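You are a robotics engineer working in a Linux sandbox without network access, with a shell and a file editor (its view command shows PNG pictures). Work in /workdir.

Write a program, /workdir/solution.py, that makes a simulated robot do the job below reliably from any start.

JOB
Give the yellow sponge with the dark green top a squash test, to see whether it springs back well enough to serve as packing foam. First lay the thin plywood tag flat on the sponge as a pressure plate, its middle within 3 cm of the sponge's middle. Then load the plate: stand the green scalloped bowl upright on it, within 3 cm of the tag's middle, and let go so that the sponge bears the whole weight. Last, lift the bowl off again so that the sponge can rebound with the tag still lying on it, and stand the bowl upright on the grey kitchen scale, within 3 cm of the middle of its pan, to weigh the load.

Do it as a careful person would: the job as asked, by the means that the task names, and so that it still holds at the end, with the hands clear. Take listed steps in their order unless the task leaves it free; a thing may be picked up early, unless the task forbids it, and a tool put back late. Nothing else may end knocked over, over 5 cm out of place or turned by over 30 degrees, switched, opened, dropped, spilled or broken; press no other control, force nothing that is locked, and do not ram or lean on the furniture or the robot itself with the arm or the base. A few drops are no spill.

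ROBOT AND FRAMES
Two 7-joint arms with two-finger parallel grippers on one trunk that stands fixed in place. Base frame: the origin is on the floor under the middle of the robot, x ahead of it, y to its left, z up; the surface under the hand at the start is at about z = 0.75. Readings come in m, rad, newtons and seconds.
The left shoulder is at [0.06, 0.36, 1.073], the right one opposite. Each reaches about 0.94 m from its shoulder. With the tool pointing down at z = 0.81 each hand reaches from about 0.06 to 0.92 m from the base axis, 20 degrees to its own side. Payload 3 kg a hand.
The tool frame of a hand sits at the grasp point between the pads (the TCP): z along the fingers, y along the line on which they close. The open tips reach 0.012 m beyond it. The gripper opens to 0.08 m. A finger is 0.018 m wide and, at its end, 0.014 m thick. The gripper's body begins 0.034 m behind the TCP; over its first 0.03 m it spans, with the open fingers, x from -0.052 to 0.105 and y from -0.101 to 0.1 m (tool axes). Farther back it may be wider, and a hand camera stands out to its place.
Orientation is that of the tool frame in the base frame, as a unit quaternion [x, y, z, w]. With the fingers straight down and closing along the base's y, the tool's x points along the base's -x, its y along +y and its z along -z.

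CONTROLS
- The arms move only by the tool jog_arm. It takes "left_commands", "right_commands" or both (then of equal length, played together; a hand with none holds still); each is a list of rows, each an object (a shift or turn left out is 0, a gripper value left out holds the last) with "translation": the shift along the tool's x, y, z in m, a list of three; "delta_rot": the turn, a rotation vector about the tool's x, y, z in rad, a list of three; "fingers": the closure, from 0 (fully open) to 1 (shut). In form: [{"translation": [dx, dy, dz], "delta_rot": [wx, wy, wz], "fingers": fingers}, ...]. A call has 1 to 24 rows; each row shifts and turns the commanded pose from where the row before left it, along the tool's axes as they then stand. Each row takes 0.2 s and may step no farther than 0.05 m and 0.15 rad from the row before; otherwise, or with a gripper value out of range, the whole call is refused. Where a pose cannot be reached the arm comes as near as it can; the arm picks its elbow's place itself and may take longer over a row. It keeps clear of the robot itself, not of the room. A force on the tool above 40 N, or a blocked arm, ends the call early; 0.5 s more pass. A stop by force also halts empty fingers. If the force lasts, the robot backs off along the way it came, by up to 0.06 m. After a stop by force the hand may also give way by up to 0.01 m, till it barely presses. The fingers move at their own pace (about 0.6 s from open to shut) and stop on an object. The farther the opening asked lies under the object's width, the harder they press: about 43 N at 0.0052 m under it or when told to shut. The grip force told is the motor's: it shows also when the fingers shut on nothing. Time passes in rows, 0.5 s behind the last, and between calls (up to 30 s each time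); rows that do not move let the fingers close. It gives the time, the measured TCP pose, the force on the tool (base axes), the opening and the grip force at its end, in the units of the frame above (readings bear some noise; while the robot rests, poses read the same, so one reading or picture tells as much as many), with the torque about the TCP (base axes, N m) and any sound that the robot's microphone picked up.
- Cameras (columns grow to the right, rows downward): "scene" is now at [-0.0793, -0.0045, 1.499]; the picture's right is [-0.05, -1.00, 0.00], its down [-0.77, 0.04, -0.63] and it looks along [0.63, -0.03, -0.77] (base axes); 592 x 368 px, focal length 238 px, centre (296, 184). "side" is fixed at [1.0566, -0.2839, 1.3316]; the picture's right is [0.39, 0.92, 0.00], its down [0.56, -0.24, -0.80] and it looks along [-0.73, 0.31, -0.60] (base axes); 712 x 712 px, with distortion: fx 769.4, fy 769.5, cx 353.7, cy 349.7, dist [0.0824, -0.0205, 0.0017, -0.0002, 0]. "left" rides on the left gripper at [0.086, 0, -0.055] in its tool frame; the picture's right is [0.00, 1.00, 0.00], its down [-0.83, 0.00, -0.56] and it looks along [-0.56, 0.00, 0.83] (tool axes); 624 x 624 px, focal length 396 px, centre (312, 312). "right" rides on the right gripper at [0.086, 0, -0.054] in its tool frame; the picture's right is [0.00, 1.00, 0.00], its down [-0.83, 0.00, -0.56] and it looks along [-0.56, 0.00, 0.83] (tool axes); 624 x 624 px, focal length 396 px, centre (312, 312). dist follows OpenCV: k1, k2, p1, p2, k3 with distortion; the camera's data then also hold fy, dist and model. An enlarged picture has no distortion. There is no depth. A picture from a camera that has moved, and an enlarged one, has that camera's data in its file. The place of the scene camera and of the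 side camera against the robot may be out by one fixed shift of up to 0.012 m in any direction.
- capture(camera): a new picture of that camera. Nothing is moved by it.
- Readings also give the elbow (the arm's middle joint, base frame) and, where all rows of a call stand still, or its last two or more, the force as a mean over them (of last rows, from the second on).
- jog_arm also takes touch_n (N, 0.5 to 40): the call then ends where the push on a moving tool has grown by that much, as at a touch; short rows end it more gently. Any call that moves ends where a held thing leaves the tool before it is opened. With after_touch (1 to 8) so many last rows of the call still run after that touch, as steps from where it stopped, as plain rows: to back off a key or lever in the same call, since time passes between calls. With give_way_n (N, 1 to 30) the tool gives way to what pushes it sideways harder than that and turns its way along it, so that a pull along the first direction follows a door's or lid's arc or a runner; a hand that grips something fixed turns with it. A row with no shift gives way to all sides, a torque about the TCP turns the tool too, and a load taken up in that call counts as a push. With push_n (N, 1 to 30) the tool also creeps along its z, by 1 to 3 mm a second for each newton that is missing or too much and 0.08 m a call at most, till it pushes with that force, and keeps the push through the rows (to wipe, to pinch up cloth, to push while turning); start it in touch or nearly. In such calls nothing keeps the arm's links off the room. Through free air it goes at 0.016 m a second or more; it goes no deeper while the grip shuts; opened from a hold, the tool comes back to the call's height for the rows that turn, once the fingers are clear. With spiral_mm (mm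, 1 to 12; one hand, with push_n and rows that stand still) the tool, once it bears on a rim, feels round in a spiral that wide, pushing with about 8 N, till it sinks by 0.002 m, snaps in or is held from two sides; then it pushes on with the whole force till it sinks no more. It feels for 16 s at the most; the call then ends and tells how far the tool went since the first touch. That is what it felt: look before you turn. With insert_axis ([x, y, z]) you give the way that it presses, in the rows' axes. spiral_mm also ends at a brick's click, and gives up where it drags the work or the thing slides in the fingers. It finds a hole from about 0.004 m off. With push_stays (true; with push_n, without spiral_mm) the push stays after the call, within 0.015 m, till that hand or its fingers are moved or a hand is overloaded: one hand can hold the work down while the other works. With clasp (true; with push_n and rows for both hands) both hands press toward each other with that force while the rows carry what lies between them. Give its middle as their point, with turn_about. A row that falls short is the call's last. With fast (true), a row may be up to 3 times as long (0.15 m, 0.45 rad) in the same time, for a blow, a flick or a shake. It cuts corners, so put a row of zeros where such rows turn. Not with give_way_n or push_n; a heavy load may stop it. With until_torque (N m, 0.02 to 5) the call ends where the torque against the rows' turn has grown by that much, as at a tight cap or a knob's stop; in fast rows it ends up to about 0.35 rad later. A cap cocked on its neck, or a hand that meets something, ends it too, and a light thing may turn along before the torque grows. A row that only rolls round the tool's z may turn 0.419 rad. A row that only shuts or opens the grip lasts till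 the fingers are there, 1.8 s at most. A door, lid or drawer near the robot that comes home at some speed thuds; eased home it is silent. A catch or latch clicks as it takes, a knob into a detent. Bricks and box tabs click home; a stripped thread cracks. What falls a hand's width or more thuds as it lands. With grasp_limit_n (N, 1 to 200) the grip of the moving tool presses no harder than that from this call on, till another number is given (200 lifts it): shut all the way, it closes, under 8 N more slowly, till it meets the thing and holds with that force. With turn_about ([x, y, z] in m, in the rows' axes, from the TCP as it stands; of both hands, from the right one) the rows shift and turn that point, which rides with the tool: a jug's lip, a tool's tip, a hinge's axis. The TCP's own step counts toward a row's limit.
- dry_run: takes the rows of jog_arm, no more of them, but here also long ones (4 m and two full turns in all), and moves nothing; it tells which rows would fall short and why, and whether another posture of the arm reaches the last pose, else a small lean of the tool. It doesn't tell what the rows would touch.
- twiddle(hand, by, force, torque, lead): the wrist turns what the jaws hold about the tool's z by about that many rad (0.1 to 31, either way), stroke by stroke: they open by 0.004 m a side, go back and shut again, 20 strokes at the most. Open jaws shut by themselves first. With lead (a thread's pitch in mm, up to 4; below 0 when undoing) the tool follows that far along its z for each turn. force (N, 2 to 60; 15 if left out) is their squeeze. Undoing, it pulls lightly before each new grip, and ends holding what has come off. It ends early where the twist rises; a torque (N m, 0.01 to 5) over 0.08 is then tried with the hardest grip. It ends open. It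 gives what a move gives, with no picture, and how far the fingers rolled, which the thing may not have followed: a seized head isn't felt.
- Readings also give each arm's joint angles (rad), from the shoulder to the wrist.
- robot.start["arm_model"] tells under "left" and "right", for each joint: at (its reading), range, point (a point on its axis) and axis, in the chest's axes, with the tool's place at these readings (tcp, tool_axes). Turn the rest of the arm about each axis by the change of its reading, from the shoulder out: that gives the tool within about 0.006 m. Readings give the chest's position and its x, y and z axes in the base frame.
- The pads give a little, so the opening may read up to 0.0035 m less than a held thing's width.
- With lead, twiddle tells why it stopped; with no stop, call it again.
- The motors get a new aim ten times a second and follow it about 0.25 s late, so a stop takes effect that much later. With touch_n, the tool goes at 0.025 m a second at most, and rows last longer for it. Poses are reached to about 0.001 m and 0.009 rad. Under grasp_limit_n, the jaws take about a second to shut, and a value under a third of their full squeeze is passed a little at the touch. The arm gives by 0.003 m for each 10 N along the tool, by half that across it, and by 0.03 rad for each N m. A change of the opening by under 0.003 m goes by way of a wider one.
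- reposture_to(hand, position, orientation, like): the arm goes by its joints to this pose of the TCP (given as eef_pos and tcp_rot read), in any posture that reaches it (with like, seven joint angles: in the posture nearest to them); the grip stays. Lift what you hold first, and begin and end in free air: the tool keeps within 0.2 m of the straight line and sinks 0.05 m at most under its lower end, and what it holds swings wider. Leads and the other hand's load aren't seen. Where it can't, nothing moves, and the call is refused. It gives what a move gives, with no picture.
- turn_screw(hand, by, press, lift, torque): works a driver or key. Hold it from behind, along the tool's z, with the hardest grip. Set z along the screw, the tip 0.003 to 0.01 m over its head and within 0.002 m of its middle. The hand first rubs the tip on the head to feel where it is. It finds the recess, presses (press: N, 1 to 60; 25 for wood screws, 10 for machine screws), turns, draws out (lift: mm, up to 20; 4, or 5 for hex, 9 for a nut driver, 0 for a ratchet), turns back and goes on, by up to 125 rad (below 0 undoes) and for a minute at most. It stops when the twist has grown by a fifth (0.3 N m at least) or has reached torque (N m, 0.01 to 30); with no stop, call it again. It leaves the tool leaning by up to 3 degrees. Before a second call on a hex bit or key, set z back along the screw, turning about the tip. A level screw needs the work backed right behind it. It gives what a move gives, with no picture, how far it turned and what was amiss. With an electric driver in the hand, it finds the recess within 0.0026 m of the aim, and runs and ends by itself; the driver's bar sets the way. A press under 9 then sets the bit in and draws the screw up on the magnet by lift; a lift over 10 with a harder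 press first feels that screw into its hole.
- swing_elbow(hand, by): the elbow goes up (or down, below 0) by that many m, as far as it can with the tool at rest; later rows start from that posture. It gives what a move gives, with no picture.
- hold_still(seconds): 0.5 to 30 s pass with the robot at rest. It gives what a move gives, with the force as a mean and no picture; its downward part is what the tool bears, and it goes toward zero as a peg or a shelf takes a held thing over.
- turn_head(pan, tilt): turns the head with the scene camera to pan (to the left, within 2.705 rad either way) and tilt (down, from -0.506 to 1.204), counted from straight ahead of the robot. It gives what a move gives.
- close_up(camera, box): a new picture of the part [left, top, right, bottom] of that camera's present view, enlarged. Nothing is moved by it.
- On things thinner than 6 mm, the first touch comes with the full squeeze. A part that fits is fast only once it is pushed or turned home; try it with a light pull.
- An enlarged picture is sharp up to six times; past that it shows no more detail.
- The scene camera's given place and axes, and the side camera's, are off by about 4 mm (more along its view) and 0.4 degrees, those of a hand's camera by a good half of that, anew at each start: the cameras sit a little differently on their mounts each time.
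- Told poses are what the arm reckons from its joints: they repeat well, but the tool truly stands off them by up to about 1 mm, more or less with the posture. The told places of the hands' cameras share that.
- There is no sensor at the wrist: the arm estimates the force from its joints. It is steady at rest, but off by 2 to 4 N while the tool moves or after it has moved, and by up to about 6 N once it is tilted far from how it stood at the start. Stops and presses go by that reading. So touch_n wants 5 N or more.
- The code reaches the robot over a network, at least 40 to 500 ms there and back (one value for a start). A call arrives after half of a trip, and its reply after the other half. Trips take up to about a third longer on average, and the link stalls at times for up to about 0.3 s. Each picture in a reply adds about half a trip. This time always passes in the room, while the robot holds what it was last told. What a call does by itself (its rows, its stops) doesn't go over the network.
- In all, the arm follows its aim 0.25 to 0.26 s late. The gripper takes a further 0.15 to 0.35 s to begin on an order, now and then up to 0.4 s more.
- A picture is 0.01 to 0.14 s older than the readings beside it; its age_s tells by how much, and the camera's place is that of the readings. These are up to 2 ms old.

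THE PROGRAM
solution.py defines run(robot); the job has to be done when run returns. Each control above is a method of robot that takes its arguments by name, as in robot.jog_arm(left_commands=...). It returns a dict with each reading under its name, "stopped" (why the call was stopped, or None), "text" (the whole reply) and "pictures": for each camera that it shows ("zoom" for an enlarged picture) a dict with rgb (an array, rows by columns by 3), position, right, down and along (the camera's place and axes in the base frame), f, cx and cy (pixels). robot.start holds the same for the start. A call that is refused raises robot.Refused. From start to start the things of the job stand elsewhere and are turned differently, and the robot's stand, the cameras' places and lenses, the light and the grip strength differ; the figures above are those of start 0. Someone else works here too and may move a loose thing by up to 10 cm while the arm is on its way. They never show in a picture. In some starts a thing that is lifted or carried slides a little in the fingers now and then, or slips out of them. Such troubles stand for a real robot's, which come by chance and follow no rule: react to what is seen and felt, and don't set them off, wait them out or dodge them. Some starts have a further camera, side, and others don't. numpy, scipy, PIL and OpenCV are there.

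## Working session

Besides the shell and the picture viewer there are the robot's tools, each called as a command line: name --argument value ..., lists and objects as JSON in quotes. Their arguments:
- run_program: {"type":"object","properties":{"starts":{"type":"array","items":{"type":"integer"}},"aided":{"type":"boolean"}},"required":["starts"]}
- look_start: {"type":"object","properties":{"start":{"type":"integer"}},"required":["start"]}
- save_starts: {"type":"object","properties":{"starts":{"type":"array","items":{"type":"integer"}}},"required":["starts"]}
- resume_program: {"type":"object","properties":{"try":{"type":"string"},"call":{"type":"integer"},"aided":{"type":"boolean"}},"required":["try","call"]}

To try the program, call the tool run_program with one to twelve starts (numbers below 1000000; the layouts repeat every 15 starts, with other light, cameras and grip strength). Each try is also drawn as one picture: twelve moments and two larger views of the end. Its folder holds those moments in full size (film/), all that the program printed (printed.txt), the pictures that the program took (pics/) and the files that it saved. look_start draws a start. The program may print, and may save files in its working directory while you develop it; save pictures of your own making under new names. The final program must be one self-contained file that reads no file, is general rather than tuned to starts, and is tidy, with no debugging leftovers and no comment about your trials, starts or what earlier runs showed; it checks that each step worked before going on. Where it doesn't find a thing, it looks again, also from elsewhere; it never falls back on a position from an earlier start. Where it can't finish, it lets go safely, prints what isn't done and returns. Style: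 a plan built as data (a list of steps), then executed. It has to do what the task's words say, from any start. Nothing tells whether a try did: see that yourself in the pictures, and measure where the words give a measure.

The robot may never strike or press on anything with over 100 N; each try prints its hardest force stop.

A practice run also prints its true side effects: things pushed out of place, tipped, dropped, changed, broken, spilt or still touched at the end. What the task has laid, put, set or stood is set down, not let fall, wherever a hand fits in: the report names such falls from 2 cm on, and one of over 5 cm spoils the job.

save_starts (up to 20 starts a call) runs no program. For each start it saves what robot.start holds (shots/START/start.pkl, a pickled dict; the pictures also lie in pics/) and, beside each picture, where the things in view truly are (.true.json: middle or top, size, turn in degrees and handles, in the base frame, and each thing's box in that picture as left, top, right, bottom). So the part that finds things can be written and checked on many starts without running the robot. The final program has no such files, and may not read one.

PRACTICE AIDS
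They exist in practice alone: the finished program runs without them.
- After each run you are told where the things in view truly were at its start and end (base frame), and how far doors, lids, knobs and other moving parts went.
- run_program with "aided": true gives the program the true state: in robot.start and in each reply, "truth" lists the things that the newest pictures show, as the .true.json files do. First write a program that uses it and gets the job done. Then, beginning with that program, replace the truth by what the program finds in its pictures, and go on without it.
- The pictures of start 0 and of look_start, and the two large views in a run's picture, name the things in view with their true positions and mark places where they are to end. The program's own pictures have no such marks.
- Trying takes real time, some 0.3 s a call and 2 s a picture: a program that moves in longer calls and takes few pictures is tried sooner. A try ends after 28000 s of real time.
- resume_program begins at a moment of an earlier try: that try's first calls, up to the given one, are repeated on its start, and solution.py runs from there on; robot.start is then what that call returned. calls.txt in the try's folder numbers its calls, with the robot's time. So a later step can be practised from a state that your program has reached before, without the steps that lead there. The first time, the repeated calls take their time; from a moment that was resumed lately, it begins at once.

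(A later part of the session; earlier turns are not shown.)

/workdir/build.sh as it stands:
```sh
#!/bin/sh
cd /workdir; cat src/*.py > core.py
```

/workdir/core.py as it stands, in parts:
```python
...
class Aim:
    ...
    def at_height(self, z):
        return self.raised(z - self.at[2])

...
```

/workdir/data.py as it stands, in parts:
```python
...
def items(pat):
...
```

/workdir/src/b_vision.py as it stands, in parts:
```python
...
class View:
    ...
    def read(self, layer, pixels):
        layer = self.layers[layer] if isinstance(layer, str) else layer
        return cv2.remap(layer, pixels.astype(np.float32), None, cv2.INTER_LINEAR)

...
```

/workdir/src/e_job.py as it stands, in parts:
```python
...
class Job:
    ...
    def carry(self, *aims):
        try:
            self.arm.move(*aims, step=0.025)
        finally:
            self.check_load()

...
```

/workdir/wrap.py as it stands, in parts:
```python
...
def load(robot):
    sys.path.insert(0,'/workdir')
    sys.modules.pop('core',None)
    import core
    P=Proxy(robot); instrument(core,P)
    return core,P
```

```bash
cd /workdir && cat src/e_job.py
```

```text
# ---------------------------------------------------------------- the job

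TRANSIT = TABLE + TALL + 0.03
HOVER = 0.13
NEAR = 0.05
TOLERANCE = 0.018
RESTS_ON = {SCALE: (), SPONGE: (), TAG: (SPONGE, SCALE), BOWL: (TAG, SPONGE, SCALE)}
BASES = {SCALE: (TABLE,), SPONGE: (TABLE,),
         TAG: (TABLE, TABLE + SCALE.height, TABLE + SPONGE.height),
         BOWL: (TABLE, TABLE + SCALE.height, TABLE + SPONGE.height + TAG.height)}


@dataclass(frozen=True)
class Hold:
    """A way to hold a thing: the TCP's offset from it along the hand's heading, and the grip."""
    offset: tuple
    roll: float
    opening: float
    force: float
    gaps: tuple
    drawback: float = 0.0

    def aim(self, at, yaw):
        return Aim(Pose.level(*at, yaw).place(self.offset), yaw, self.roll)

    def origin(self, aim):
        """Where the held thing is when the tool is at this aim."""
        return Pose.level(*Pose.level(*aim.at, aim.yaw).place(-np.array(self.offset)), aim.yaw)


HOLDS = {
    TAG: [Hold((shift, 0, TIP + 0.0006), 0.0, opening, 25, (0.042, 0.051), 40 * abs(shift) + (opening < 0.07))
          for opening in (0.072, 0.06) for shift in (0, -0.012, 0.012, -0.024, 0.024)],
    BOWL: [Hold((0, side * 0.043, 0.043), side * 0.21, 0.036, 200, (0.0012, 0.012)) for side in (1, -1)],
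}


@dataclass
class Move:
    """How a thing is to be taken and put down."""
    hold: Hold
    take_yaw: float
    put_yaw: float
    room: float


class Job:
    """The robot, what it knows of the things, and what it can do with them."""

    def __init__(self, robot):
        self.robot = robot
        self.readings = dict(robot.start)
        self.arms = [Arm(robot, self.readings, side) for side in ("left", "right")]
        self.places = {}
        self.clutter = np.zeros(GRID.shape[:2], np.float32)
        self.load = None
        self.touch_offset = 0.0

    # ------------------------------------------------------------ looking

    def ground(self, model, at):
        """The height of what the thing would rest on at this place."""
        tops = [TABLE]
        for base in RESTS_ON[model]:
            pose = self.places.get(base)
            if pose and (np.abs((at - pose.at) @ pose.axes)[:2] < base.body.max(0)[:2]).all():
                tops.append(pose.at[2] + base.height)
        return max(tops)

    def locate(self, view, model, anywhere=True):
        """Looks for the thing in the view and notes its place; returns whether it was seen."""
        matches = [match for match in view.find(model, BASES[model], self.places.get(model), anywhere)
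                   if self.clutter[tuple(cells_of(match.pose.at[None])[0])] < TALL / 2]
        if not matches:
            return False
        fitted = matches[0].pose
        distance = np.linalg.norm(fitted.at - view.eye)

        def misfit(pose):
            unsupported = abs(self.ground(model, pose.at) - pose.at[2]) > 0.005
            return abs(pose.at[2] - fitted.at[2]) + 0.08 * distance * unsupported

        if distance < 0.3 and matches[0].in_view > 0.7 and fitted.tilt > 0.17:
            self.places[model] = fitted
        else:
            self.places[model] = min((view.settle(model, fitted, base) for base in BASES[model]), key=misfit)
        return True

    def look(self, *wanted):
        """Looks with the hand camera; returns whether all the wanted things were seen."""
        view = View(self.robot.capture(camera=self.arm.side)["pictures"][self.arm.side])
        view.hide_fingers(self.arm.aim.pose, self.arm.gap)
        held = None
        if self.load:
            held, hold, _ = self.load
            view.hide(hold.origin(self.arm.aim).place(held.body * [1.1, 1.05, 1] - 0.002 * UP), 4)
        bowl = self.places.get(BOWL)
        loaded = held is not BOWL and bowl and bowl.at[2] > TABLE + SPONGE.height
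        seen = {model for model in RESTS_ON
                if model is not held and not (loaded and model in (SPONGE, TAG) and model not in wanted)
                and self.locate(view, model, anywhere=model in wanted)}
        return seen.issuperset(wanted)

    def overview(self):
        """The table as the head sees it, with the arms out of the way."""
        for arm in self.arms:
            arm.park()
        self.readings.update(self.robot.turn_head(pan=0.0, tilt=0.9))
        picture = self.robot.capture(camera="scene")["pictures"]["scene"]
        corners = View(picture).pixels(np.array([[x, y, TABLE] for x in (0.22, 0.85) for y in (-0.45, 0.45)]))
        box = np.clip([corners.min(0), corners.max(0)], 0, picture["rgb"].shape[1::-1])
        zoom = self.robot.close_up(camera="scene", box=box.astype(int).ravel().tolist())
        return View(zoom["pictures"]["zoom"])

    def search(self, *wanted):
        """Looks for the things with the head, and then with the hand from several places."""
        view = self.overview()
        missing = [model for model in wanted if not self.locate(view, model)]
        for x, y, yaw in ((0.50, 0.15, 0.0), (0.50, -0.12, -0.6), (0.38, 0.0, -1.6), (0.62, 0.05, -1.6)):
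            if missing:
                self.travel(Aim(np.array([x, self.arm.sign * y, TRANSIT]), self.arm.sign * yaw, pitch=0.3), OPEN)
                missing = [model for model in missing if not self.look(model)]
        if missing:
            raise Setback("can't see the " + ", the ".join(model.name for model in missing))
        return view

    def survey(self, *things):
        self.clutter = clutter_heights(self.search(*things), self.places)

    def knows(self, *things):
        return all(model in self.places for model in things)

    def spot_on(self, base):
        """Where a thing's underside belongs on this base."""
        pose = self.places[base]
        return pose.place([MIDDLE_TO_PAN if base is SCALE else 0, 0, base.height])

    def rests_on(self, model, base):
        pose, spot = self.places[model], self.spot_on(base)
        return pose.tilt < 0.17 and apart(pose.at, spot) < TOLERANCE and abs(pose.at[2] - spot[2]) < 0.008

    # ------------------------------------------------------------ choosing grips and ways

    def room_without(self, *models):
        return Room(self.clutter, {model: pose for model, pose in self.places.items() if model not in models})

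    @staticmethod
    def room_on_way(room, start, goal):
        """How much nearer than is wanted the hand comes to something tall between two aims."""
        hand = hand_points(OPEN)
        rooms = [room.from_tall(aim.pose.place(hand)) for aim in [start] + start.way_to(goal, 0.04, 0.3)]
        return min(0.0, min(rooms) - min(0.015, rooms[0], rooms[-1]))

    def options(self, arm, model, spot, put_yaw):
        """The ways for this arm to take the thing and put it at the spot, the best first."""
        pose, room = self.places[model], self.room_without(model)
        room_at_spot = self.room_without(model, *RESTS_ON[model])
        step = np.pi / 12 if model.round else np.pi
        moves = []
        for hold in HOLDS[model]:
            hand = hand_points(hold.opening)

            def rated(space, at, yaw):
                aim = hold.aim(at, yaw)
                free = min(space.around(aim.pose.place(hand)),
                           space.from_tall(aim.backed(HOVER).pose.place(hand)) + 0.01)
                return yaw, free, 150 * max(0.0, 0.03 - free) + 20 * (free < 0.002) + arm.strain(aim) / 2

            takes = [rated(room, pose.at, yaw) for yaw in arm.yaws(pose.at, 0 if model.round else pose.yaw, step)]
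            puts = [rated(room_at_spot, spot, yaw) for yaw in arm.yaws(spot, put_yaw, min(step, np.pi / 4))]
            now = arm.aim
            for (take, free, take_cost), (put, _, put_cost) in product(takes, puts):
                askew = 0 if model.round else abs(np.sin(put - put_yaw))
                effort = 0.5 * abs(put - take) + 0.3 * abs(take - now.yaw) + abs(hold.roll - now.roll)
                moves.append((take_cost + put_cost + hold.drawback + 1.5 * askew + effort,
                              Move(hold, take, put, free)))
        best = sorted(moves, key=lambda entry: entry[0])[:20]
        best.sort(key=lambda entry: entry[0] - 300 * self.room_on_way(
            room, entry[1].hold.aim(pose.at, entry[1].take_yaw), entry[1].hold.aim(spot, entry[1].put_yaw)))
        return [move for _, move in best]

    def choose(self, model, spot, put_yaw):
        """The best way within reach; changes to the other arm where the left one has none."""
        for arm in self.arms:
            for move in self.options(arm, model, spot, put_yaw)[:8]:
                take, put = move.hold.aim(self.places[model].at, move.take_yaw), move.hold.aim(spot, move.put_yaw)
                if arm.reaches(take.backed(HOVER), take, put, put.backed(HOVER)):
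                    if arm is not self.arm:
                        self.arm.park()
                        self.arm = arm
                    return move
        raise Setback(f"no arm reaches both the {model.name} and its place")

    def travel(self, goal, gap):
        """Takes the empty hand to a raised aim, over the top of the clutter where that is in the way."""
        here = self.arm.aim
        if apart(here.at, goal.at) < 0.04 and abs(here.yaw - goal.yaw) < 0.3:
            self.arm.move(goal, gap=gap)
        elif here.at[2] < TRANSIT - 0.01 and self.room_on_way(self.room_without(), here, goal) > -0.004:
            self.arm.move(here.at_height(max(here.at[2], goal.at[2])), goal, gap=gap)
        else:
            self.arm.move(here.at_height(max(here.at[2], TRANSIT)), goal.at_height(TRANSIT), goal, gap=gap)

    # ------------------------------------------------------------ taking and putting

    def approach(self, model, spot, put_yaw):
        """Brings the open hand close over the thing, once two looks agree on its place."""
        move = self.choose(model, spot, put_yaw)
        for _ in range(3):
            self.travel(move.hold.aim(self.places[model].at, move.take_yaw).backed(HOVER), move.hold.opening)
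            if not self.look(model):
                self.search(model)
                raise Setback(f"the {model.name} wasn't where it had been")
            move = self.choose(model, spot, put_yaw)
            grip, here = move.hold.aim(self.places[model].at, move.take_yaw), self.arm.aim
            if apart(grip.backed(HOVER).at, here.at) < 0.03 and abs(grip.yaw - here.yaw) < 0.3:
                break
        else:
            raise Setback(f"the {model.name} doesn't keep its place")
        before = self.places[model]
        if before.tilt > 0.17 or (model is TAG and move.room < 0.001):
            raise Setback(f"the {model.name} leans or is hemmed in")
        self.arm.move(grip.backed(HOVER - 0.02), grip.backed(NEAR), gap=move.hold.opening)
        if not self.look(model) or np.linalg.norm(self.places[model].at - before.at) > 0.009:
            raise Setback(f"the {model.name} has moved")
        return move

    def take(self, model, move):
        """Closes the fingers on the thing."""
        pose, hold = self.places[model], move.hold
        grip = hold.aim(pose.at, move.take_yaw)
        if model is TAG:
            self.reach_down_to_tag(grip, firm=pose.at[2] < TABLE + SPONGE.height - 0.005)
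        else:
            self.arm.move(grip.backed(0.028), step=0.02)
            if self.arm.feel(grip, 0.004) and np.linalg.norm(self.arm.aim.at - grip.at) > 0.004:
                raise Setback("a finger met something on the way to the bowl")
        self.arm.set_gap(0.0, grasp_limit_n=hold.force)
        if not hold.gaps[0] < self.arm.gap < hold.gaps[1]:
            self.arm.set_gap(min(OPEN, max(hold.opening, self.arm.gap + 0.012)))
            raise Setback(f"the fingers didn't close on the {model.name}")
        self.load = model, hold, self.arm.aim

    def reach_down_to_tag(self, grip, firm):
        """Brings the fingertips just clear of the surface that the tag lies on."""
        self.arm.move(grip.raised(0.018), step=0.02)
        if self.arm.feel(grip.raised(0.004), 0.004) and self.arm.aim.at[2] > grip.at[2] + 0.005:
            raise Setback("a finger met something beside the tag")
        if firm and self.arm.feel(grip.raised(-0.005), 0.0008):
            self.touch_offset = float(np.clip(self.arm.aim.at[2] - grip.at[2], -0.004, 0.003))
        self.arm.move(grip.raised(self.touch_offset + 0.0003), step=0.002)

    def check_load(self):
        """Raises a setback, and notes where to look for the thing, if it has left the fingers."""
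        model, hold, _ = self.load
        if not hold.gaps[0] < self.arm.gap < hold.gaps[1] or "left the tool" in (self.readings["stopped"] or ""):
            below = hold.origin(self.arm.aim)
            self.places[model] = Pose.level(*below.at[:2], self.ground(model, below.at), below.yaw)
            self.load = None
            raise Setback(f"the {model.name} slipped out of the fingers")

    def carry(self, *aims):
        try:
            self.arm.move(*aims, step=0.025)
        finally:
            self.check_load()

    def carry_to(self, goal):
        """Carries the load to a raised aim, a little above whatever lies on the way."""
        model, hold, _ = self.load
        here, room = self.arm.aim, self.room_without(model)
        shadow = np.vstack([hold.origin(aim).place(model.body) for aim in [here] + here.way_to(goal, 0.02, 0.3)])
        height = max(here.at[2], room.top_under(shadow) + 0.022 + hold.offset[2])
        self.carry(here.at_height(height))
        self.carry(goal.at_height(max(height, goal.at[2])), *[goal] * (height > goal.at[2] + 0.005))

    def put(self, aim):
        """Lowers the load onto its base, lets go and draws the hand back."""
        model, hold, _ = self.load
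        if model is TAG:
            self.carry(aim.raised(0.012))
            touched = self.arm.feel(aim.raised(self.touch_offset + 0.0015), 0.002)
            self.check_load()
            if touched:
                self.carry(self.arm.aim.raised(0.002))
        else:
            self.carry(aim.raised(0.025))
            self.feel_for_base(aim)
        self.arm.set_gap(0.06 if model is TAG else 0.032)
        self.places[model], self.load = hold.origin(aim), None
        self.draw_back()

    def feel_for_base(self, aim):
        """Lowers the bowl till it stands: a touch at the right height, or two at the same one."""
        last = np.inf
        for _ in range(4):
            far = self.arm.aim.at[2] > aim.at[2] + 0.009
            touched = self.arm.feel(aim.raised(0.007), 0.003) if far else False
            touched = touched or self.arm.feel(aim.raised(-0.009), 0.0015)
            self.check_load()
            height = self.arm.aim.at[2] - aim.at[2]
            if not touched:
                break
            if height < 0.003 or last - height < 0.002:
                return
            last = height
        raise Setback("the bowl met no base")

    def draw_back(self):
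        here = self.arm.aim
        distance = TABLE + 0.035 + HOVER + (0.035 if abs(here.roll) > 0.1 else 0) - here.at[2]
        if distance > 0.02:
            self.arm.move(here.backed(0.01), here.backed(0.03), here.backed(max(distance, 0.04)), step=0.025)

    def transfer(self, model, base):
        """Takes the thing, puts it on the middle of the base and looks at the outcome."""
        move = self.approach(model, self.spot_on(base), 0.0 if model.round else self.places[base].yaw)
        self.take(model, move)
        yaw = move.put_yaw
        for height in (0.055 if model is TAG else 0.04, 0.10, 0.10):
            spot, turn = self.spot_on(base), self.places[base].yaw
            self.carry_to(move.hold.aim(spot, yaw).raised(height))
            if self.look(base) and apart(spot, self.spot_on(base)) < 0.025:
                break
        else:
            self.put_back()
            self.search(base)
            raise Setback(f"the {base.name} wasn't where it had been")
        if base is TAG and not self.rests_on(TAG, SPONGE):
            raise Setback("the tag has left the middle of the sponge")
        self.put(move.hold.aim(self.spot_on(base), yaw))
        if not self.look(model):
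            self.search(model)

    def put_back(self):
        _, _, taken_at = self.load
        self.carry_to(taken_at.raised(0.03))
        self.put(taken_at)

    def leave_loaded(self, model, base):
        """Keeps the hand off while the base bears the thing, then sees that it still stands."""
        self.readings.update(self.robot.hold_still(seconds=3))
        if not self.look(model):
            self.search(model)

    def inspect(self, model, base):
        """Looks at the thing and its base from above."""
        spot = self.spot_on(base)
        move = self.options(self.arm, model, spot, self.places[model].yaw)[0]
        self.travel(move.hold.aim(spot, move.take_yaw).backed(HOVER), OPEN)
        if not self.look(base, model):
            self.search(base, model)

    def clear_hands(self):
        for arm in self.arms:
            arm.park()

    def hands_clear(self):
        return self.load is None and all(arm.aim.at[2] > TRANSIT for arm in self.arms)

    def recover(self):
        """Puts down what the hand still holds and draws it back."""
        if self.load:
            self.put_back()
        else:
            self.draw_back()


# ---------------------------------------------------------------- the plan

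@dataclass(frozen=True)
class Step:
    """An action and the check of its result, both on `things`. It builds on the steps in `needs`."""
    title: str
    action: Callable
    check: Callable
    things: tuple = ()
    needs: tuple = ()
    tries: int = 4


FIND = Step("find the four things", Job.survey, Job.knows, (SCALE, SPONGE, TAG, BOWL))
LAY = Step("lay the tag on the sponge", Job.transfer, Job.rests_on, (TAG, SPONGE), tries=16)
LOAD = Step("stand the bowl on the tag", Job.transfer, Job.rests_on, (BOWL, TAG), (LAY,), tries=12)
BEAR = Step("let the sponge bear the bowl", Job.leave_loaded, Job.rests_on, (BOWL, TAG), (LAY, LOAD))
WEIGH = Step("stand the bowl on the scale", Job.transfer, Job.rests_on, (BOWL, SCALE), tries=12)
INSPECT = Step("see that the tag still lies on the sponge", Job.inspect, Job.rests_on, (TAG, SPONGE), (LAY,))
CLEAR = Step("take the hands clear", Job.clear_hands, Job.hands_clear)
PLAN = [FIND, LAY, LOAD, BEAR, WEIGH, INSPECT, CLEAR]


def attempt(job, action, *things):
    """Runs an action; returns whether it came to its end."""
    try:
        action(job, *things)
        return True
    except (Setback, job.robot.Refused) as reason:
        print("setback:", reason)
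        return False


def run(robot):
    job, tries, index = Job(robot), Counter(), 0
    while index < len(PLAN) and tries[index] < PLAN[index].tries:
        step = PLAN[index]
        tries[index] += 1
        if attempt(job, step.action, *step.things) and step.check(job, *step.things):
            print("done:", step.title)
            index += 1
            continue
        any(attempt(job, Job.recover) for _ in range(3))
        undone = [earlier for earlier in step.needs if not earlier.check(job, *earlier.things)]
        index = PLAN.index(undone[0]) if undone else index
    if index < len(PLAN):
        attempt(job, Job.clear_hands)
        print("not done:", "; ".join(step.title for step in PLAN[index:] if step is not CLEAR))
```

```bash
cd /workdir && cat dev_solution.py wrap.py && head -c 3000 runs/008_start1/log.txt; ls runs/008_start1 runs/008_start1/*/ | head -60
```

```text
import sys; sys.path.insert(0,'/workdir')
import wrap
def run(robot):
    core,P=wrap.load(robot)
    core.run(P)
import sys,pickle,time,builtins,traceback,numpy as np
from scipy.spatial.transform import Rotation as Ro
class Proxy:
    def __init__(s,robot,save=True):
        s.r=robot; s.start=robot.start; s.Refused=robot.Refused; s.f=open('log.txt','w'); s.n=0; s.T={}; s.last=dict(robot.start); s.save=save; s.t=time.process_time(); s.side='left'
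    def w(s,*a): s.f.write(' '.join(map(str,a))+'\n'); s.f.flush()
    def __getattr__(s,name):
        fn=getattr(s.r,name)
        def call(**kw):
            cpu=time.process_time()-s.t
            fr=[f.name for f in traceback.extract_stack()[:-1] if f.filename.endswith('core.py') and f.name not in('run','attempt','jog','<genexpr>')]
            rep=fn(**kw); s.n+=1
            if 'left_eef_pos' in rep: s.last=rep
            for t in rep.get('truth') or []: s.T[t['name']]=t
            if 'right_commands' in kw: s.side='right'
            if 'left_commands' in kw: s.side='left'
            l=s.last; h=s.side; p=np.array(l[h+'_eef_pos']); R=Ro.from_quat(l[h+'_tcp_rot']).as_matrix()
            o=f"{s.n:3d} t={l['time_s']:6.1f} cpu={cpu:.2f} {name[:7]} {'/'.join(fr)} {h[0]}{p.round(4).tolist()} yaw={np.degrees(np.arctan2(-R[1,0],-R[0,0])):.0f} gap={l[h+'_finger_gap']:.4f} Fz={l[h+'_wrist_force'][2]}"
            if name=='dry_run' and 'every row is in reach' not in rep['text']: o+=' DRY:'+rep['text'][:200]
            if name!='dry_run':
              for n in ['plywood gift tag','green scalloped bowl','sponge']:
                t=s.T.get(n)
                if t and 'truth' in rep: o+=f" |{n[-4:]} {t['centre']} {t.get('yaw','')} {t.get('tilt','')}"
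            if rep.get('stopped'): o+=' STOP:'+rep['stopped'][:110]
            if rep.get('heard'): o+=' HEARD:'+str(rep['heard'])
            s.w(o)
            if rep.get('pictures') and s.save:
                d={k:v for k,v in rep.items()}; d['last']={k:v for k,v in l.items() if k not in('pictures','truth','arm_model')}; d['where']=fr
                pickle.dump(d,open(f'{s.n:03d}.pkl','wb'))
            s.t=time.process_time()
            return rep
        return call
def instrument(core,P):
    loc=core.Job.locate
    NM={'tag':'plywood gift tag','bowl':'green scalloped bowl','sponge':'sponge','scale':'kitchen scale'}
    def locate(job,view,model,anywhere=True):
        ok=loc(job,view,model,anywhere)
        if ok or anywhere:
            o=f'      see {model.name} {ok}'
            if ok:
                p=job.places[model]; o+=f' {p.at.round(4).tolist()} yaw {np.degrees(p.yaw):.0f} tilt {np.degrees(p.tilt):.0f}'
                t=P.T.get(NM[model.name])
                if t: 
                    e=np.hypot(*(p.at[:2]-t['centre'][:2]))*1000; o+=f' err {e:.1f}'+(' BIG' if e>8 and view.eye[2]<1.4 else '')
            P.w(o)
        return ok
    core.Job.locate=locate
    ch=core.Job.choose
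    def choose(job,*a,**k):
        m=ch(job,*a,**k); P.w('      choose',m.hold.offset,m.hold.opening,'take %.0f put %.0f room %.3f'%(np.degrees(m.take_yaw),np.degrees(m.put_yaw),m.room)); return m
    core.Job.choose=choose
    def pr(*a):
        P.w('##',*a)
        if not str(a[0]).startswith('done'): builtins.print('t=%.0f'%P.last['time_s'],*a)
    core.print=pr
def load(robot):
    sys.path.insert(0,'/workdir')
    sys.modules.pop('core',None)
    import core
    P=Proxy(robot); instrument(core,P)
    return core,P
  1 t=   1.7 cpu=0.00 jog_arm survey/search/overview/park/move l[0.4594, 0.4403, 1.1299] yaw=0 gap=0.0800 Fz=-3.0 | tag [0.525, 0.193, 0.751] 90.0 0 |bowl [0.639, 0.225, 0.775] -177.0 0 |onge [0.425, 0.135, 0.766]  
  2 t=   4.7 cpu=0.00 jog_arm survey/search/overview/park/move r[0.4585, -0.4407, 1.13] yaw=0 gap=0.0800 Fz=1.1 | tag [0.525, 0.193, 0.751] 90.0 0 |bowl [0.639, 0.225, 0.775] -177.0 0 |onge [0.425, 0.135, 0.766]  
  3 t=   6.0 cpu=0.00 turn_he survey/search/overview r[0.4589, -0.4404, 1.1298] yaw=0 gap=0.0800 Fz=0.9 | tag [0.525, 0.193, 0.751] 90.0 0 |bowl [0.639, 0.225, 0.775] -177.0 0 |onge [0.425, 0.135, 0.766]  
  4 t=   6.0 cpu=0.00 capture survey/search/overview r[0.4589, -0.4404, 1.1298] yaw=0 gap=0.0800 Fz=0.9 | tag [0.525, 0.193, 0.751] 90.0 0 |bowl [0.639, 0.225, 0.775] -177.0 0 |onge [0.425, 0.135, 0.766]  
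  5 t=   6.0 cpu=0.04 close_u survey/search/overview r[0.4589, -0.4404, 1.1298] yaw=0 gap=0.0800 Fz=0.9 | tag [0.525, 0.193, 0.751] 90.0 0 |bowl [0.639, 0.225, 0.775] -177.0 0 |onge [0.425, 0.135, 0.766]  
      see scale True [0.5592, -0.1072, 0.75] yaw -0 tilt 0 err 11.7
      see sponge True [0.4338, 0.1288, 0.75] yaw 93 tilt 0 err 10.8
      see tag True [0.5339, 0.1871, 0.75] yaw 90 tilt 0 err 10.7
      see bowl True [0.6514, 0.2181, 0.75] yaw 5 tilt 0 err 14.2
## done: find the four things
  6 t=   6.0 cpu=0.71 dry_run transfer/approach/choose/reaches l[0.4599, 0.4393, 1.1298] yaw=-0 gap=0.0800 Fz=-1.9
      choose (0.024, 0, 0.0126) 0.072 take -90 put -87 room -0.024
  7 t=  11.9 cpu=0.00 jog_arm transfer/approach/travel/move l[0.534, 0.1632, 0.8926] yaw=-90 gap=0.0720 Fz=-1.0 | tag [0.525, 0.193, 0.751] 90.0 0 |bowl [0.639, 0.225, 0.775] -177.0 0 |onge [0.425, 0.135, 0.766]  
  8 t=  11.9 cpu=0.00 capture transfer/approach/look l[0.534, 0.1632, 0.8926] yaw=-90 gap=0.0720 Fz=-1.0 | tag [0.525, 0.193, 0.751] 90.0 0 |bowl [0.639, 0.225, 0.775] -177.0 0 |onge [0.425, 0.135, 0.766]  
      see scale True [0.5567, -0.1006, 0.75] yaw -2 tilt 0 err 6.8
      see sponge True [0.4234, 0.141, 0.75] yaw 94 tilt 0 err 6.3
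      see tag True [0.5262, 0.1999, 0.75] yaw 90 tilt 0 err 7.0
  9 t=  11.9 cpu=0.11 dry_run transfer/approach/choose/reaches l[0.534, 0.1632, 0.8926] yaw=-90 gap=0.0720 Fz=-1.0
      choose (0, 0, 0.0126) 0.072 take -90 put -87 room -0.028
 10 t=  13.5 cpu=0.00 jog_arm transfer/approach/travel/move l[0.5267, 0.1997, 0.8926] yaw=-90 gap=0.0720 Fz=-2.6 | tag [0.525, 0.193, 0.751] 90.0 0 |bowl [0.639, 0.225, 0.775] -177.0 0 |onge [0.425, 0.135, 0.766]  
 11 t=  13.5 cpu=0.00 capture transfer/approach/look l[0.5267, 0.1997, 0.8926] yaw=-90 gap=0.0720 Fz=-2.6 | tag [0.525, 0.193, 0.751] 90.0 0 |bowl [0.639, 0.225, 0.775] -177.0 0 |onge [0.425, 0.135, 0.766]  
      see scale True [0.557, -0.0971, 0.75] yaw -4 tilt 0 err 7.6
      see sponge True [0.4225, 0.1415, 0.75] yaw 94 tilt 0 err 7.0
      see tag True [0.5262, 0.1987, 0.75] yaw 90 tilt 0 err 5.8
 12 t=  13.5 cpu=0.10 dry_run transfer/approach/choose/rearuns/008_start1:
004.pkl
005.pkl
008.pkl
011.pkl
016.pkl
021.pkl
026.pkl
031.pkl
036.pkl
041.pkl
046.pkl
051.pkl
056.pkl
061.pkl
066.pkl
071.pkl
076.pkl
081.pkl
086.pkl
calls.txt
film
film.png
log.txt
pics
printed.txt
solution.py

runs/008_start1/film/:
00_0s.png
01_6s.png
02_12s.png
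03_17s.png
04_22s.png
05_34s.png
06_39s.png
07_49s.png
08_54s.png
09_60s.png
10_70s.png
11_70s.png

runs/008_start1/pics/:
000_left.json
000_left.png
000_right.json
000_right.png
000_scene.json
000_scene.png
000_side.json
000_side.png
005_scene.json
005_scene.png
006_zoom.json
006_zoom.png
010_left.json
010_left.png
013_left.json
013_left.png
019_left.json
```

View /workdir/runs/008_start1/film.png

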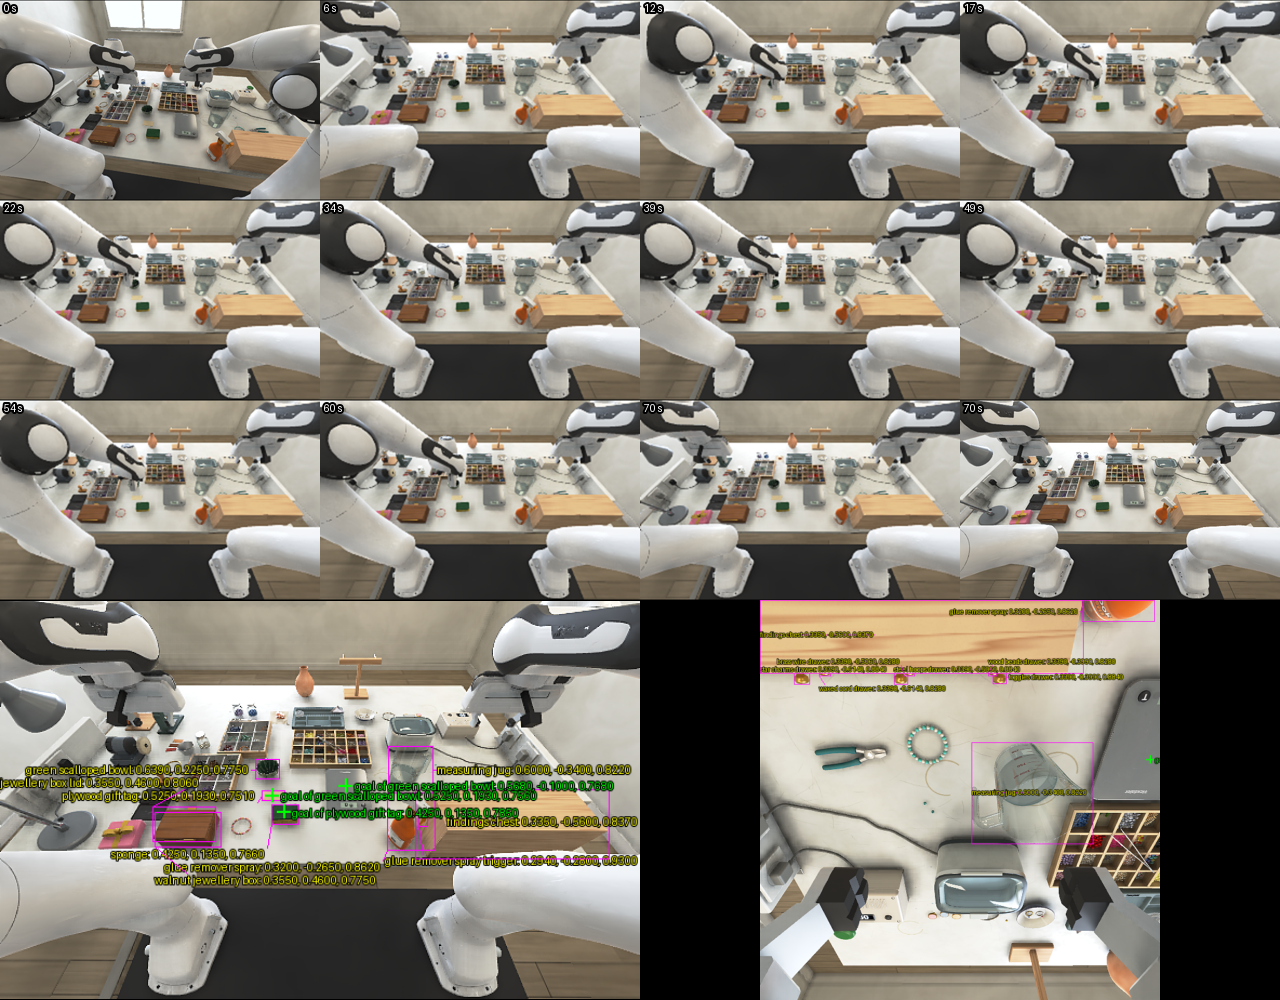

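```bash
cd /workdir && cat > /tmp/lay.py <<'E'
import json,glob,numpy as np
for s in range(15):
    f=glob.glob(f'shots/{s}/pics/*scene.true.json') or glob.glob(f'shots/{s}/*scene*.true.json')
    T={}
    for g in glob.glob(f'shots/{s}/**/*.true.json',recursive=True):
        d=json.load(open(g))
        d=d if isinstance(d,list) else d.get('things',d)
        for t in d: T[t['name']]=t
    o=f'{s}: '
    tag=T.get('plywood gift tag')
    for n,t in T.items():
        c=t.get('centre') or t.get('top')
        if n=='plywood gift tag': o+=f"TAG {c[:2]} y{t.get('yaw')} "
    if tag:
        a=np.radians(tag.get('yaw',0)); R=np.array([[np.cos(a),np.sin(a)],[-np.sin(a),np.cos(a)]])
        for n,t in T.items():
            c=t.get('centre') or t.get('top')
            if c is None or n=='plywood gift tag': continue
            d=R@(np.array(c[:2])-tag['centre'][:2])
            if np.hypot(*d)<0.22: o+=f"| {n[-8:]} {d.round(3).tolist()} "
    print(o)
E
python3 /tmp/lay.py
```

```text
0: TAG [0.337, 0.135] y90.0 | e bangle [0.105, -0.093] 
1: TAG [0.525, 0.193] y90.0 | sponge [-0.058, 0.1] | ped bowl [0.032, -0.114] | d strand [0.189, 0.002] 
2: TAG [0.525, 0.049] y90.0 | sponge [0.036, 0.149] | ped bowl [0.17, -0.098] | cale pan [-0.149, -0.093] | e button [-0.204, 0.011] | en scale [-0.149, -0.075] 
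3: TAG [0.406, 0.053] y90.0 | ped bowl [0.049, -0.178] 
4: TAG [0.468, -0.002] y90.0 | sponge [-0.054, 0.135] | cale pan [-0.148, -0.1] | en scale [-0.148, -0.082] | e button [-0.203, 0.004] 
5: TAG [0.632, 0.14] y90.0 | sponge [-0.014, 0.172] | ped bowl [0.133, 0.008] | d strand [-0.175, -0.131] 
6: TAG [0.495, -0.009] y90.0 | sponge [-0.097, 0.136] | ped bowl [0.159, -0.111] | cale pan [-0.191, -0.073] | en scale [-0.191, -0.055] 
7: TAG [0.37, -0.05] y90.0 | e button [-0.105, -0.144] | er spray [-0.215, -0.0] 
8: TAG [0.502, -0.053] y90.0 | ped bowl [0.176, -0.072] | cale pan [-0.147, -0.066] | e button [-0.202, 0.038] | en scale [-0.147, -0.048] | art bead [0.014, -0.203] 
9: TAG [0.347, 0.015] y90.0 | sponge [-0.163, -0.046] 
10: TAG [0.488, 0.076] y90.0 | sponge [-0.164, 0.022] | ped bowl [0.119, -0.177] | e bangle [0.214, 0.008] 
11: TAG [0.336, 0.13] y90.0 | e bangle [0.11, -0.094] 
12: TAG [0.577, 0.077] y90.0 | ped bowl [0.122, -0.018] | e bangle [0.163, 0.147] 
13: TAG [0.486, 0.07] y90.0 | sponge [-0.061, 0.098] | ped bowl [0.137, -0.17] 
14: TAG [0.33, 0.236] y90.0 | e bangle [0.004, -0.1] |  box lid [0.174, -0.075] 
```

```bash
cd /workdir && python3 - <<'E'
s=open('src/e_job.py').read()
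s=s.replace("""        self.carry(goal.at_height(max(height, goal.at[2])), *[goal] * (height > goal.at[2] + 0.005))
""","""        self.carry(goal.at_height(max(height, goal.at[2])))
        if height > goal.at[2] + 0.005:
            self.carry(goal)
""")
open('src/e_job.py','w').write(s)
E
./build.sh; cp dev_solution.py solution.py
```

```text
(no output)
```

run_program --starts '[0,3,5]' --aided true

```text
start 0: the program ran to its end; ended at 91 s after 72 calls; force stops 0; side effects: none; picture: runs/009_start0/film.png
truly, at the start (base frame, m): plywood gift tag middle [0.337, 0.135, 0.751], turned 90.0 degrees; sponge middle [0.413, -0.09, 0.766]; green scalloped bowl middle [0.571, 0.037, 0.775], turned 13.0 degrees; kitchen scale pan top [0.618, -0.15, 0.768], turned -90.0 degrees; glue remover spray trigger middle [0.344, -0.33, 0.93], turned to -0.0 degrees (shut 0.0, open 20.0); glue remover spray middle [0.37, -0.315, 0.862], turned 30.0 degrees; toggles drawer middle [0.389, -0.449, 0.884], slid to 0.0 (shut 0.0, open 0.11); pink bead strand middle [0.573, 0.332, 0.759]; beaded wire bangle middle [0.43, 0.24, 0.753], turned 90.0 degrees; kitchen scale tare button middle [0.514, -0.205, 0.769], slid to -0.0 (shut 0.0, open 0.002); measuring jug middle [0.65, -0.39, 0.822], turned -70.0 degrees; ash gem box middle [0.661, 0.41, 0.769], turned 91.0 degrees; kitchen scale middle [0.6, -0.15, 0.759], turned -90.0 degrees; gold heart bead middle [0.755, 0.012, 0.756], turned -100.0 degrees; heart print bead middle [0.812, 0.074, 0.756], turned 60.0 degrees; heart print bead middle [0.807, 0.064, 0.756], turned 120.0 degrees
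truly, at the end (base frame, m): plywood gift tag middle [0.414, -0.092, 0.784], turned 59.0 degrees; sponge middle [0.413, -0.09, 0.766]; green scalloped bowl middle [0.624, -0.146, 0.793], turned 15.0 degrees; kitchen scale pan top [0.618, -0.15, 0.768], turned -90.0 degrees; toggles drawer middle [0.389, -0.449, 0.884], slid to 0.0 (shut 0.0, open 0.11); glue remover spray trigger middle [0.344, -0.33, 0.93], turned to -0.0 degrees (shut 0.0, open 20.0); steel hoops drawer middle [0.389, -0.556, 0.884], slid to 0.0 (shut 0.0, open 0.11); jewellery box lid middle [0.405, 0.41, 0.806], turned to -0.0 degrees (shut 0.0, open 100.0); glue remover spray middle [0.37, -0.315, 0.862], turned 30.0 degrees; star charms drawer middle [0.389, -0.664, 0.884], slid to 0.0 (shut 0.0, open 0.11); findings chest middle [0.385, -0.61, 0.837], turned 90.0 degrees; repairs drawer middle [0.389, -0.449, 0.772], slid to 0.0 (shut 0.0, open 0.11); walnut jewellery box middle [0.405, 0.41, 0.775], turned 90.0 degrees; measuring jug middle [0.65, -0.39, 0.822], turned -70.0 degrees; blue bead strand middle [0.581, 0.477, 0.76]; pink bead strand middle [0.573, 0.332, 0.759]
truly, parts that move: glue remover spray trigger turns from 0 (shut) to 20 (open) degrees: -0 at the start, -0 to -0 on the way, -0 at the end; toggles drawer slides from 0 (shut) to 110 (open) mm: 0 at the start, 0 to 0 on the way, 0 at the end; kitchen scale tare button slides from 0 (shut) to 2 (open) mm: -0 at the start, -0 to -0 on the way, -0 at the end; jewellery box lid turns from 0 (shut) to 100 (open) degrees: -0 at the start, -0 to -0 on the way, -0 at the end; repairs drawer slides from 0 (shut) to 110 (open) mm: 0 at the start, 0 to 0 on the way, 0 at the end; wood beads drawer slides from 0 (shut) to 110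 (open) mm: 0 at the start, 0 to 0 on the way, 0 at the end; brass wire drawer slides from 0 (shut) to 110 (open) mm: 0 at the start, 0 to 0 on the way, 0 at the end; steel hoops drawer slides from 0 (shut) to 110 (open) mm: 0 at the start, 0 to 0 on the way, 0 at the end
t=36 setback: the bowl has moved

start 3: the program ran to its end; ended at 103 s after 65 calls; force stops 0; side effects: none; picture: runs/009_start3/film.png
truly, at the start (base frame, m): plywood gift tag middle [0.406, 0.053, 0.751], turned 90.0 degrees; sponge middle [0.345, -0.185, 0.766]; green scalloped bowl middle [0.584, 0.102, 0.775], turned -45.0 degrees; kitchen scale pan top [0.618, -0.15, 0.768], turned -90.0 degrees; glue remover spray trigger middle [0.344, -0.33, 0.93], turned to -0.0 degrees (shut 0.0, open 20.0); toggles drawer middle [0.389, -0.449, 0.884], slid to 0.0 (shut 0.0, open 0.11); measuring jug middle [0.65, -0.39, 0.822], turned -70.0 degrees; gold heart bead middle [0.755, 0.012, 0.756], turned -100.0 degrees; glue remover spray middle [0.37, -0.315, 0.862], turned 30.0 degrees; pink bead strand middle [0.573, 0.332, 0.759]; heart print bead middle [0.812, 0.074, 0.756], turned 60.0 degrees; heart print bead middle [0.807, 0.064, 0.756], turned 120.0 degrees; heart print bead middle [0.806, 0.058, 0.756], turned 170.0 degrees; gold heart bead middle [0.756, 0.0, 0.756], turned -70.0 degrees; gold heart bead middle [0.77, 0.011, 0.756], turned -110.0 degrees; rose pearl strand middle [0.814, 0.247, 0.759]
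truly, at the end (base frame, m): plywood gift tag middle [0.343, -0.185, 0.784], turned 78.0 degrees; sponge middle [0.345, -0.185, 0.766]; green scalloped bowl middle [0.622, -0.146, 0.793], turned -49.0 degrees; kitchen scale pan top [0.618, -0.15, 0.768], turned -90.0 degrees; toggles drawer middle [0.389, -0.449, 0.884], slid to 0.0 (shut 0.0, open 0.11); glue remover spray trigger middle [0.344, -0.33, 0.93], turned to -0.0 degrees (shut 0.0, open 20.0); steel hoops drawer middle [0.389, -0.556, 0.884], slid to 0.0 (shut 0.0, open 0.11); wood beads drawer middle [0.389, -0.449, 0.828], slid to 0.0 (shut 0.0, open 0.11); jewellery box lid middle [0.405, 0.41, 0.806], turned to -0.0 degrees (shut 0.0, open 100.0); brass wire drawer middle [0.389, -0.556, 0.828], slid to 0.0 (shut 0.0, open 0.11); glue remover spray middle [0.37, -0.315, 0.862], turned 30.0 degrees; star charms drawer middle [0.389, -0.664, 0.884], slid to 0.0 (shut 0.0, open 0.11); findings chest middle [0.385, -0.61, 0.837], turned 90.0 degrees; repairs drawer middle [0.389, -0.449, 0.772], slid to 0.0 (shut 0.0, open 0.11); walnut jewellery box middle [0.405, 0.41, 0.775], turned 90.0 degrees; measuring jug middle [0.65, -0.39, 0.822], turned -70.0 degrees
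truly, parts that move: glue remover spray trigger turns from 0 (shut) to 20 (open) degrees: -0 at the start, -0 to -0 on the way, -0 at the end; toggles drawer slides from 0 (shut) to 110 (open) mm: 0 at the start, 0 to 0 on the way, 0 at the end; wood beads drawer slides from 0 (shut) to 110 (open) mm: 0 at the start, 0 to 0 on the way, 0 at the end; steel hoops drawer slides from 0 (shut) to 110 (open) mm: 0 at the start, 0 to 0 on the way, 0 at the end; jewellery box lid turns from 0 (shut) to 100 (open) degrees: -0 at the start, -0 to -0 on the way, -0 at the end; kitchen scale tare button slides from 0 (shut) to 2 (open) mm: -0 at the start, -0 to -0 on the way, -0 at the end; repairs drawer slides from 0 (shut) to 110 (open) mm: 0 at the start, 0 to 0 on the way, 0 at the end; brass wire drawer slides from 0 (shut) to 110 (open) mm: 0 at the start, 0 to 0 on the way, 0 at the end

start 5: the program ran to its end; ended at 62 s after 86 calls; force stops 0; side effects: none; picture: runs/009_start5/film.png
truly, at the start (base frame, m): plywood gift tag middle [0.632, 0.14, 0.751], turned 90.0 degrees; sponge middle [0.46, 0.126, 0.766]; green scalloped bowl middle [0.624, 0.273, 0.775], turned -96.0 degrees; kitchen scale pan top [0.618, -0.1, 0.768], turned -90.0 degrees; kitchen scale middle [0.6, -0.1, 0.759], turned -90.0 degrees; kitchen scale tare button middle [0.514, -0.155, 0.769], slid to -0.0 (shut 0.0, open 0.002); pink bead strand middle [0.573, 0.382, 0.759]; measuring jug middle [0.65, -0.34, 0.822], turned -70.0 degrees; green bead strand middle [0.746, -0.133, 0.758]; beaded wire bangle middle [0.43, 0.29, 0.753], turned 90.0 degrees; green bead strand middle [0.757, -0.149, 0.756]; peach bead strand middle [0.756, -0.052, 0.759]; jewellery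 box lid middle [0.405, 0.46, 0.806], turned to -0.0 degrees (shut 0.0, open 100.0); peach bead strand middle [0.758, -0.042, 0.757]; peach bead strand middle [0.763, -0.035, 0.757]; glue remover spray trigger middle [0.343, -0.28, 0.93], turned to -0.0 degrees (shut 0.0, open 20.0)
truly, at the end (base frame, m): plywood gift tag middle [0.632, 0.14, 0.751], turned 90.0 degrees; sponge middle [0.46, 0.126, 0.766]; green scalloped bowl middle [0.624, 0.273, 0.775], turned -96.0 degrees; kitchen scale pan top [0.618, -0.1, 0.768], turned -90.0 degrees; toggles drawer middle [0.389, -0.399, 0.884], slid to 0.0 (shut 0.0, open 0.11); steel hoops drawer middle [0.389, -0.506, 0.884], slid to 0.0 (shut 0.0, open 0.11); glue remover spray trigger middle [0.343, -0.28, 0.93], turned to -0.0 degrees (shut 0.0, open 20.0); star charms drawer middle [0.389, -0.614, 0.884], slid to 0.0 (shut 0.0, open 0.11); findings chest middle [0.385, -0.56, 0.837], turned 90.0 degrees; jewellery box lid middle [0.405, 0.46, 0.806], turned to -0.0 degrees (shut 0.0, open 100.0); glue remover spray middle [0.37, -0.265, 0.862], turned 30.0 degrees; walnut jewellery box middle [0.405, 0.46, 0.775], turned 90.0 degrees; measuring jug middle [0.65, -0.34, 0.822], turned -70.0 degrees; pink bead strand middle [0.573, 0.382, 0.759]; blue bead strand middle [0.581, 0.527, 0.76]; beaded wire bangle middle [0.6, -0.5, 0.753], turned 90.0 degrees
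truly, parts that move: kitchen scale tare button slides from 0 (shut) to 2 (open) mm: -0 at the start, -0 to -0 on the way, -0 at the end; jewellery box lid turns from 0 (shut) to 100 (open) degrees: -0 at the start, -0 to -0 on the way, -0 at the end; glue remover spray trigger turns from 0 (shut) to 20 (open) degrees: -0 at the start, -0 to -0 on the way, -0 at the end; toggles drawer slides from 0 (shut) to 110 (open) mm: 0 at the start, 0 to 0 on the way, 0 at the end; steel hoops drawer slides from 0 (shut) to 110 (open) mm: 0 at the start, 0 to 0 on the way, 0 at the end; star charms drawer slides from 0 (shut) to 110 (open) mm: 0 at the start, 0 to 0 on the way, 0 at the end
t=12 setback: the tag leans or is hemmed in
t=14 setback: the tag leans or is hemmed in
t=18 setback: the tag leans or is hemmed in
t=20 setback: the tag leans or is hemmed in
t=23 setback: the tag leans or is hemmed in
t=26 setback: the tag leans or is hemmed in
t=29 setback: the tag leans or is hemmed in
t=32 setback: the tag leans or is hemmed in
t=35 setback: the tag leans or is hemmed in
t=38 setback: the tag leans or is hemmed in
t=41 setback: the tag leans or is hemmed in
t=44 setback: the tag leans or is hemmed in
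t=46 setback: the tag leans or is hemmed in
t=49 setback: the tag leans or is hemmed in
t=52 setback: the tag leans or is hemmed in
t=55 setback: the tag leans or is hemmed in
t=62 not done: lay the tag on the sponge; stand the bowl on the tag; let the sponge bear the bowl; stand the bowl on the scale; see that the tag still lies on the sponge
```

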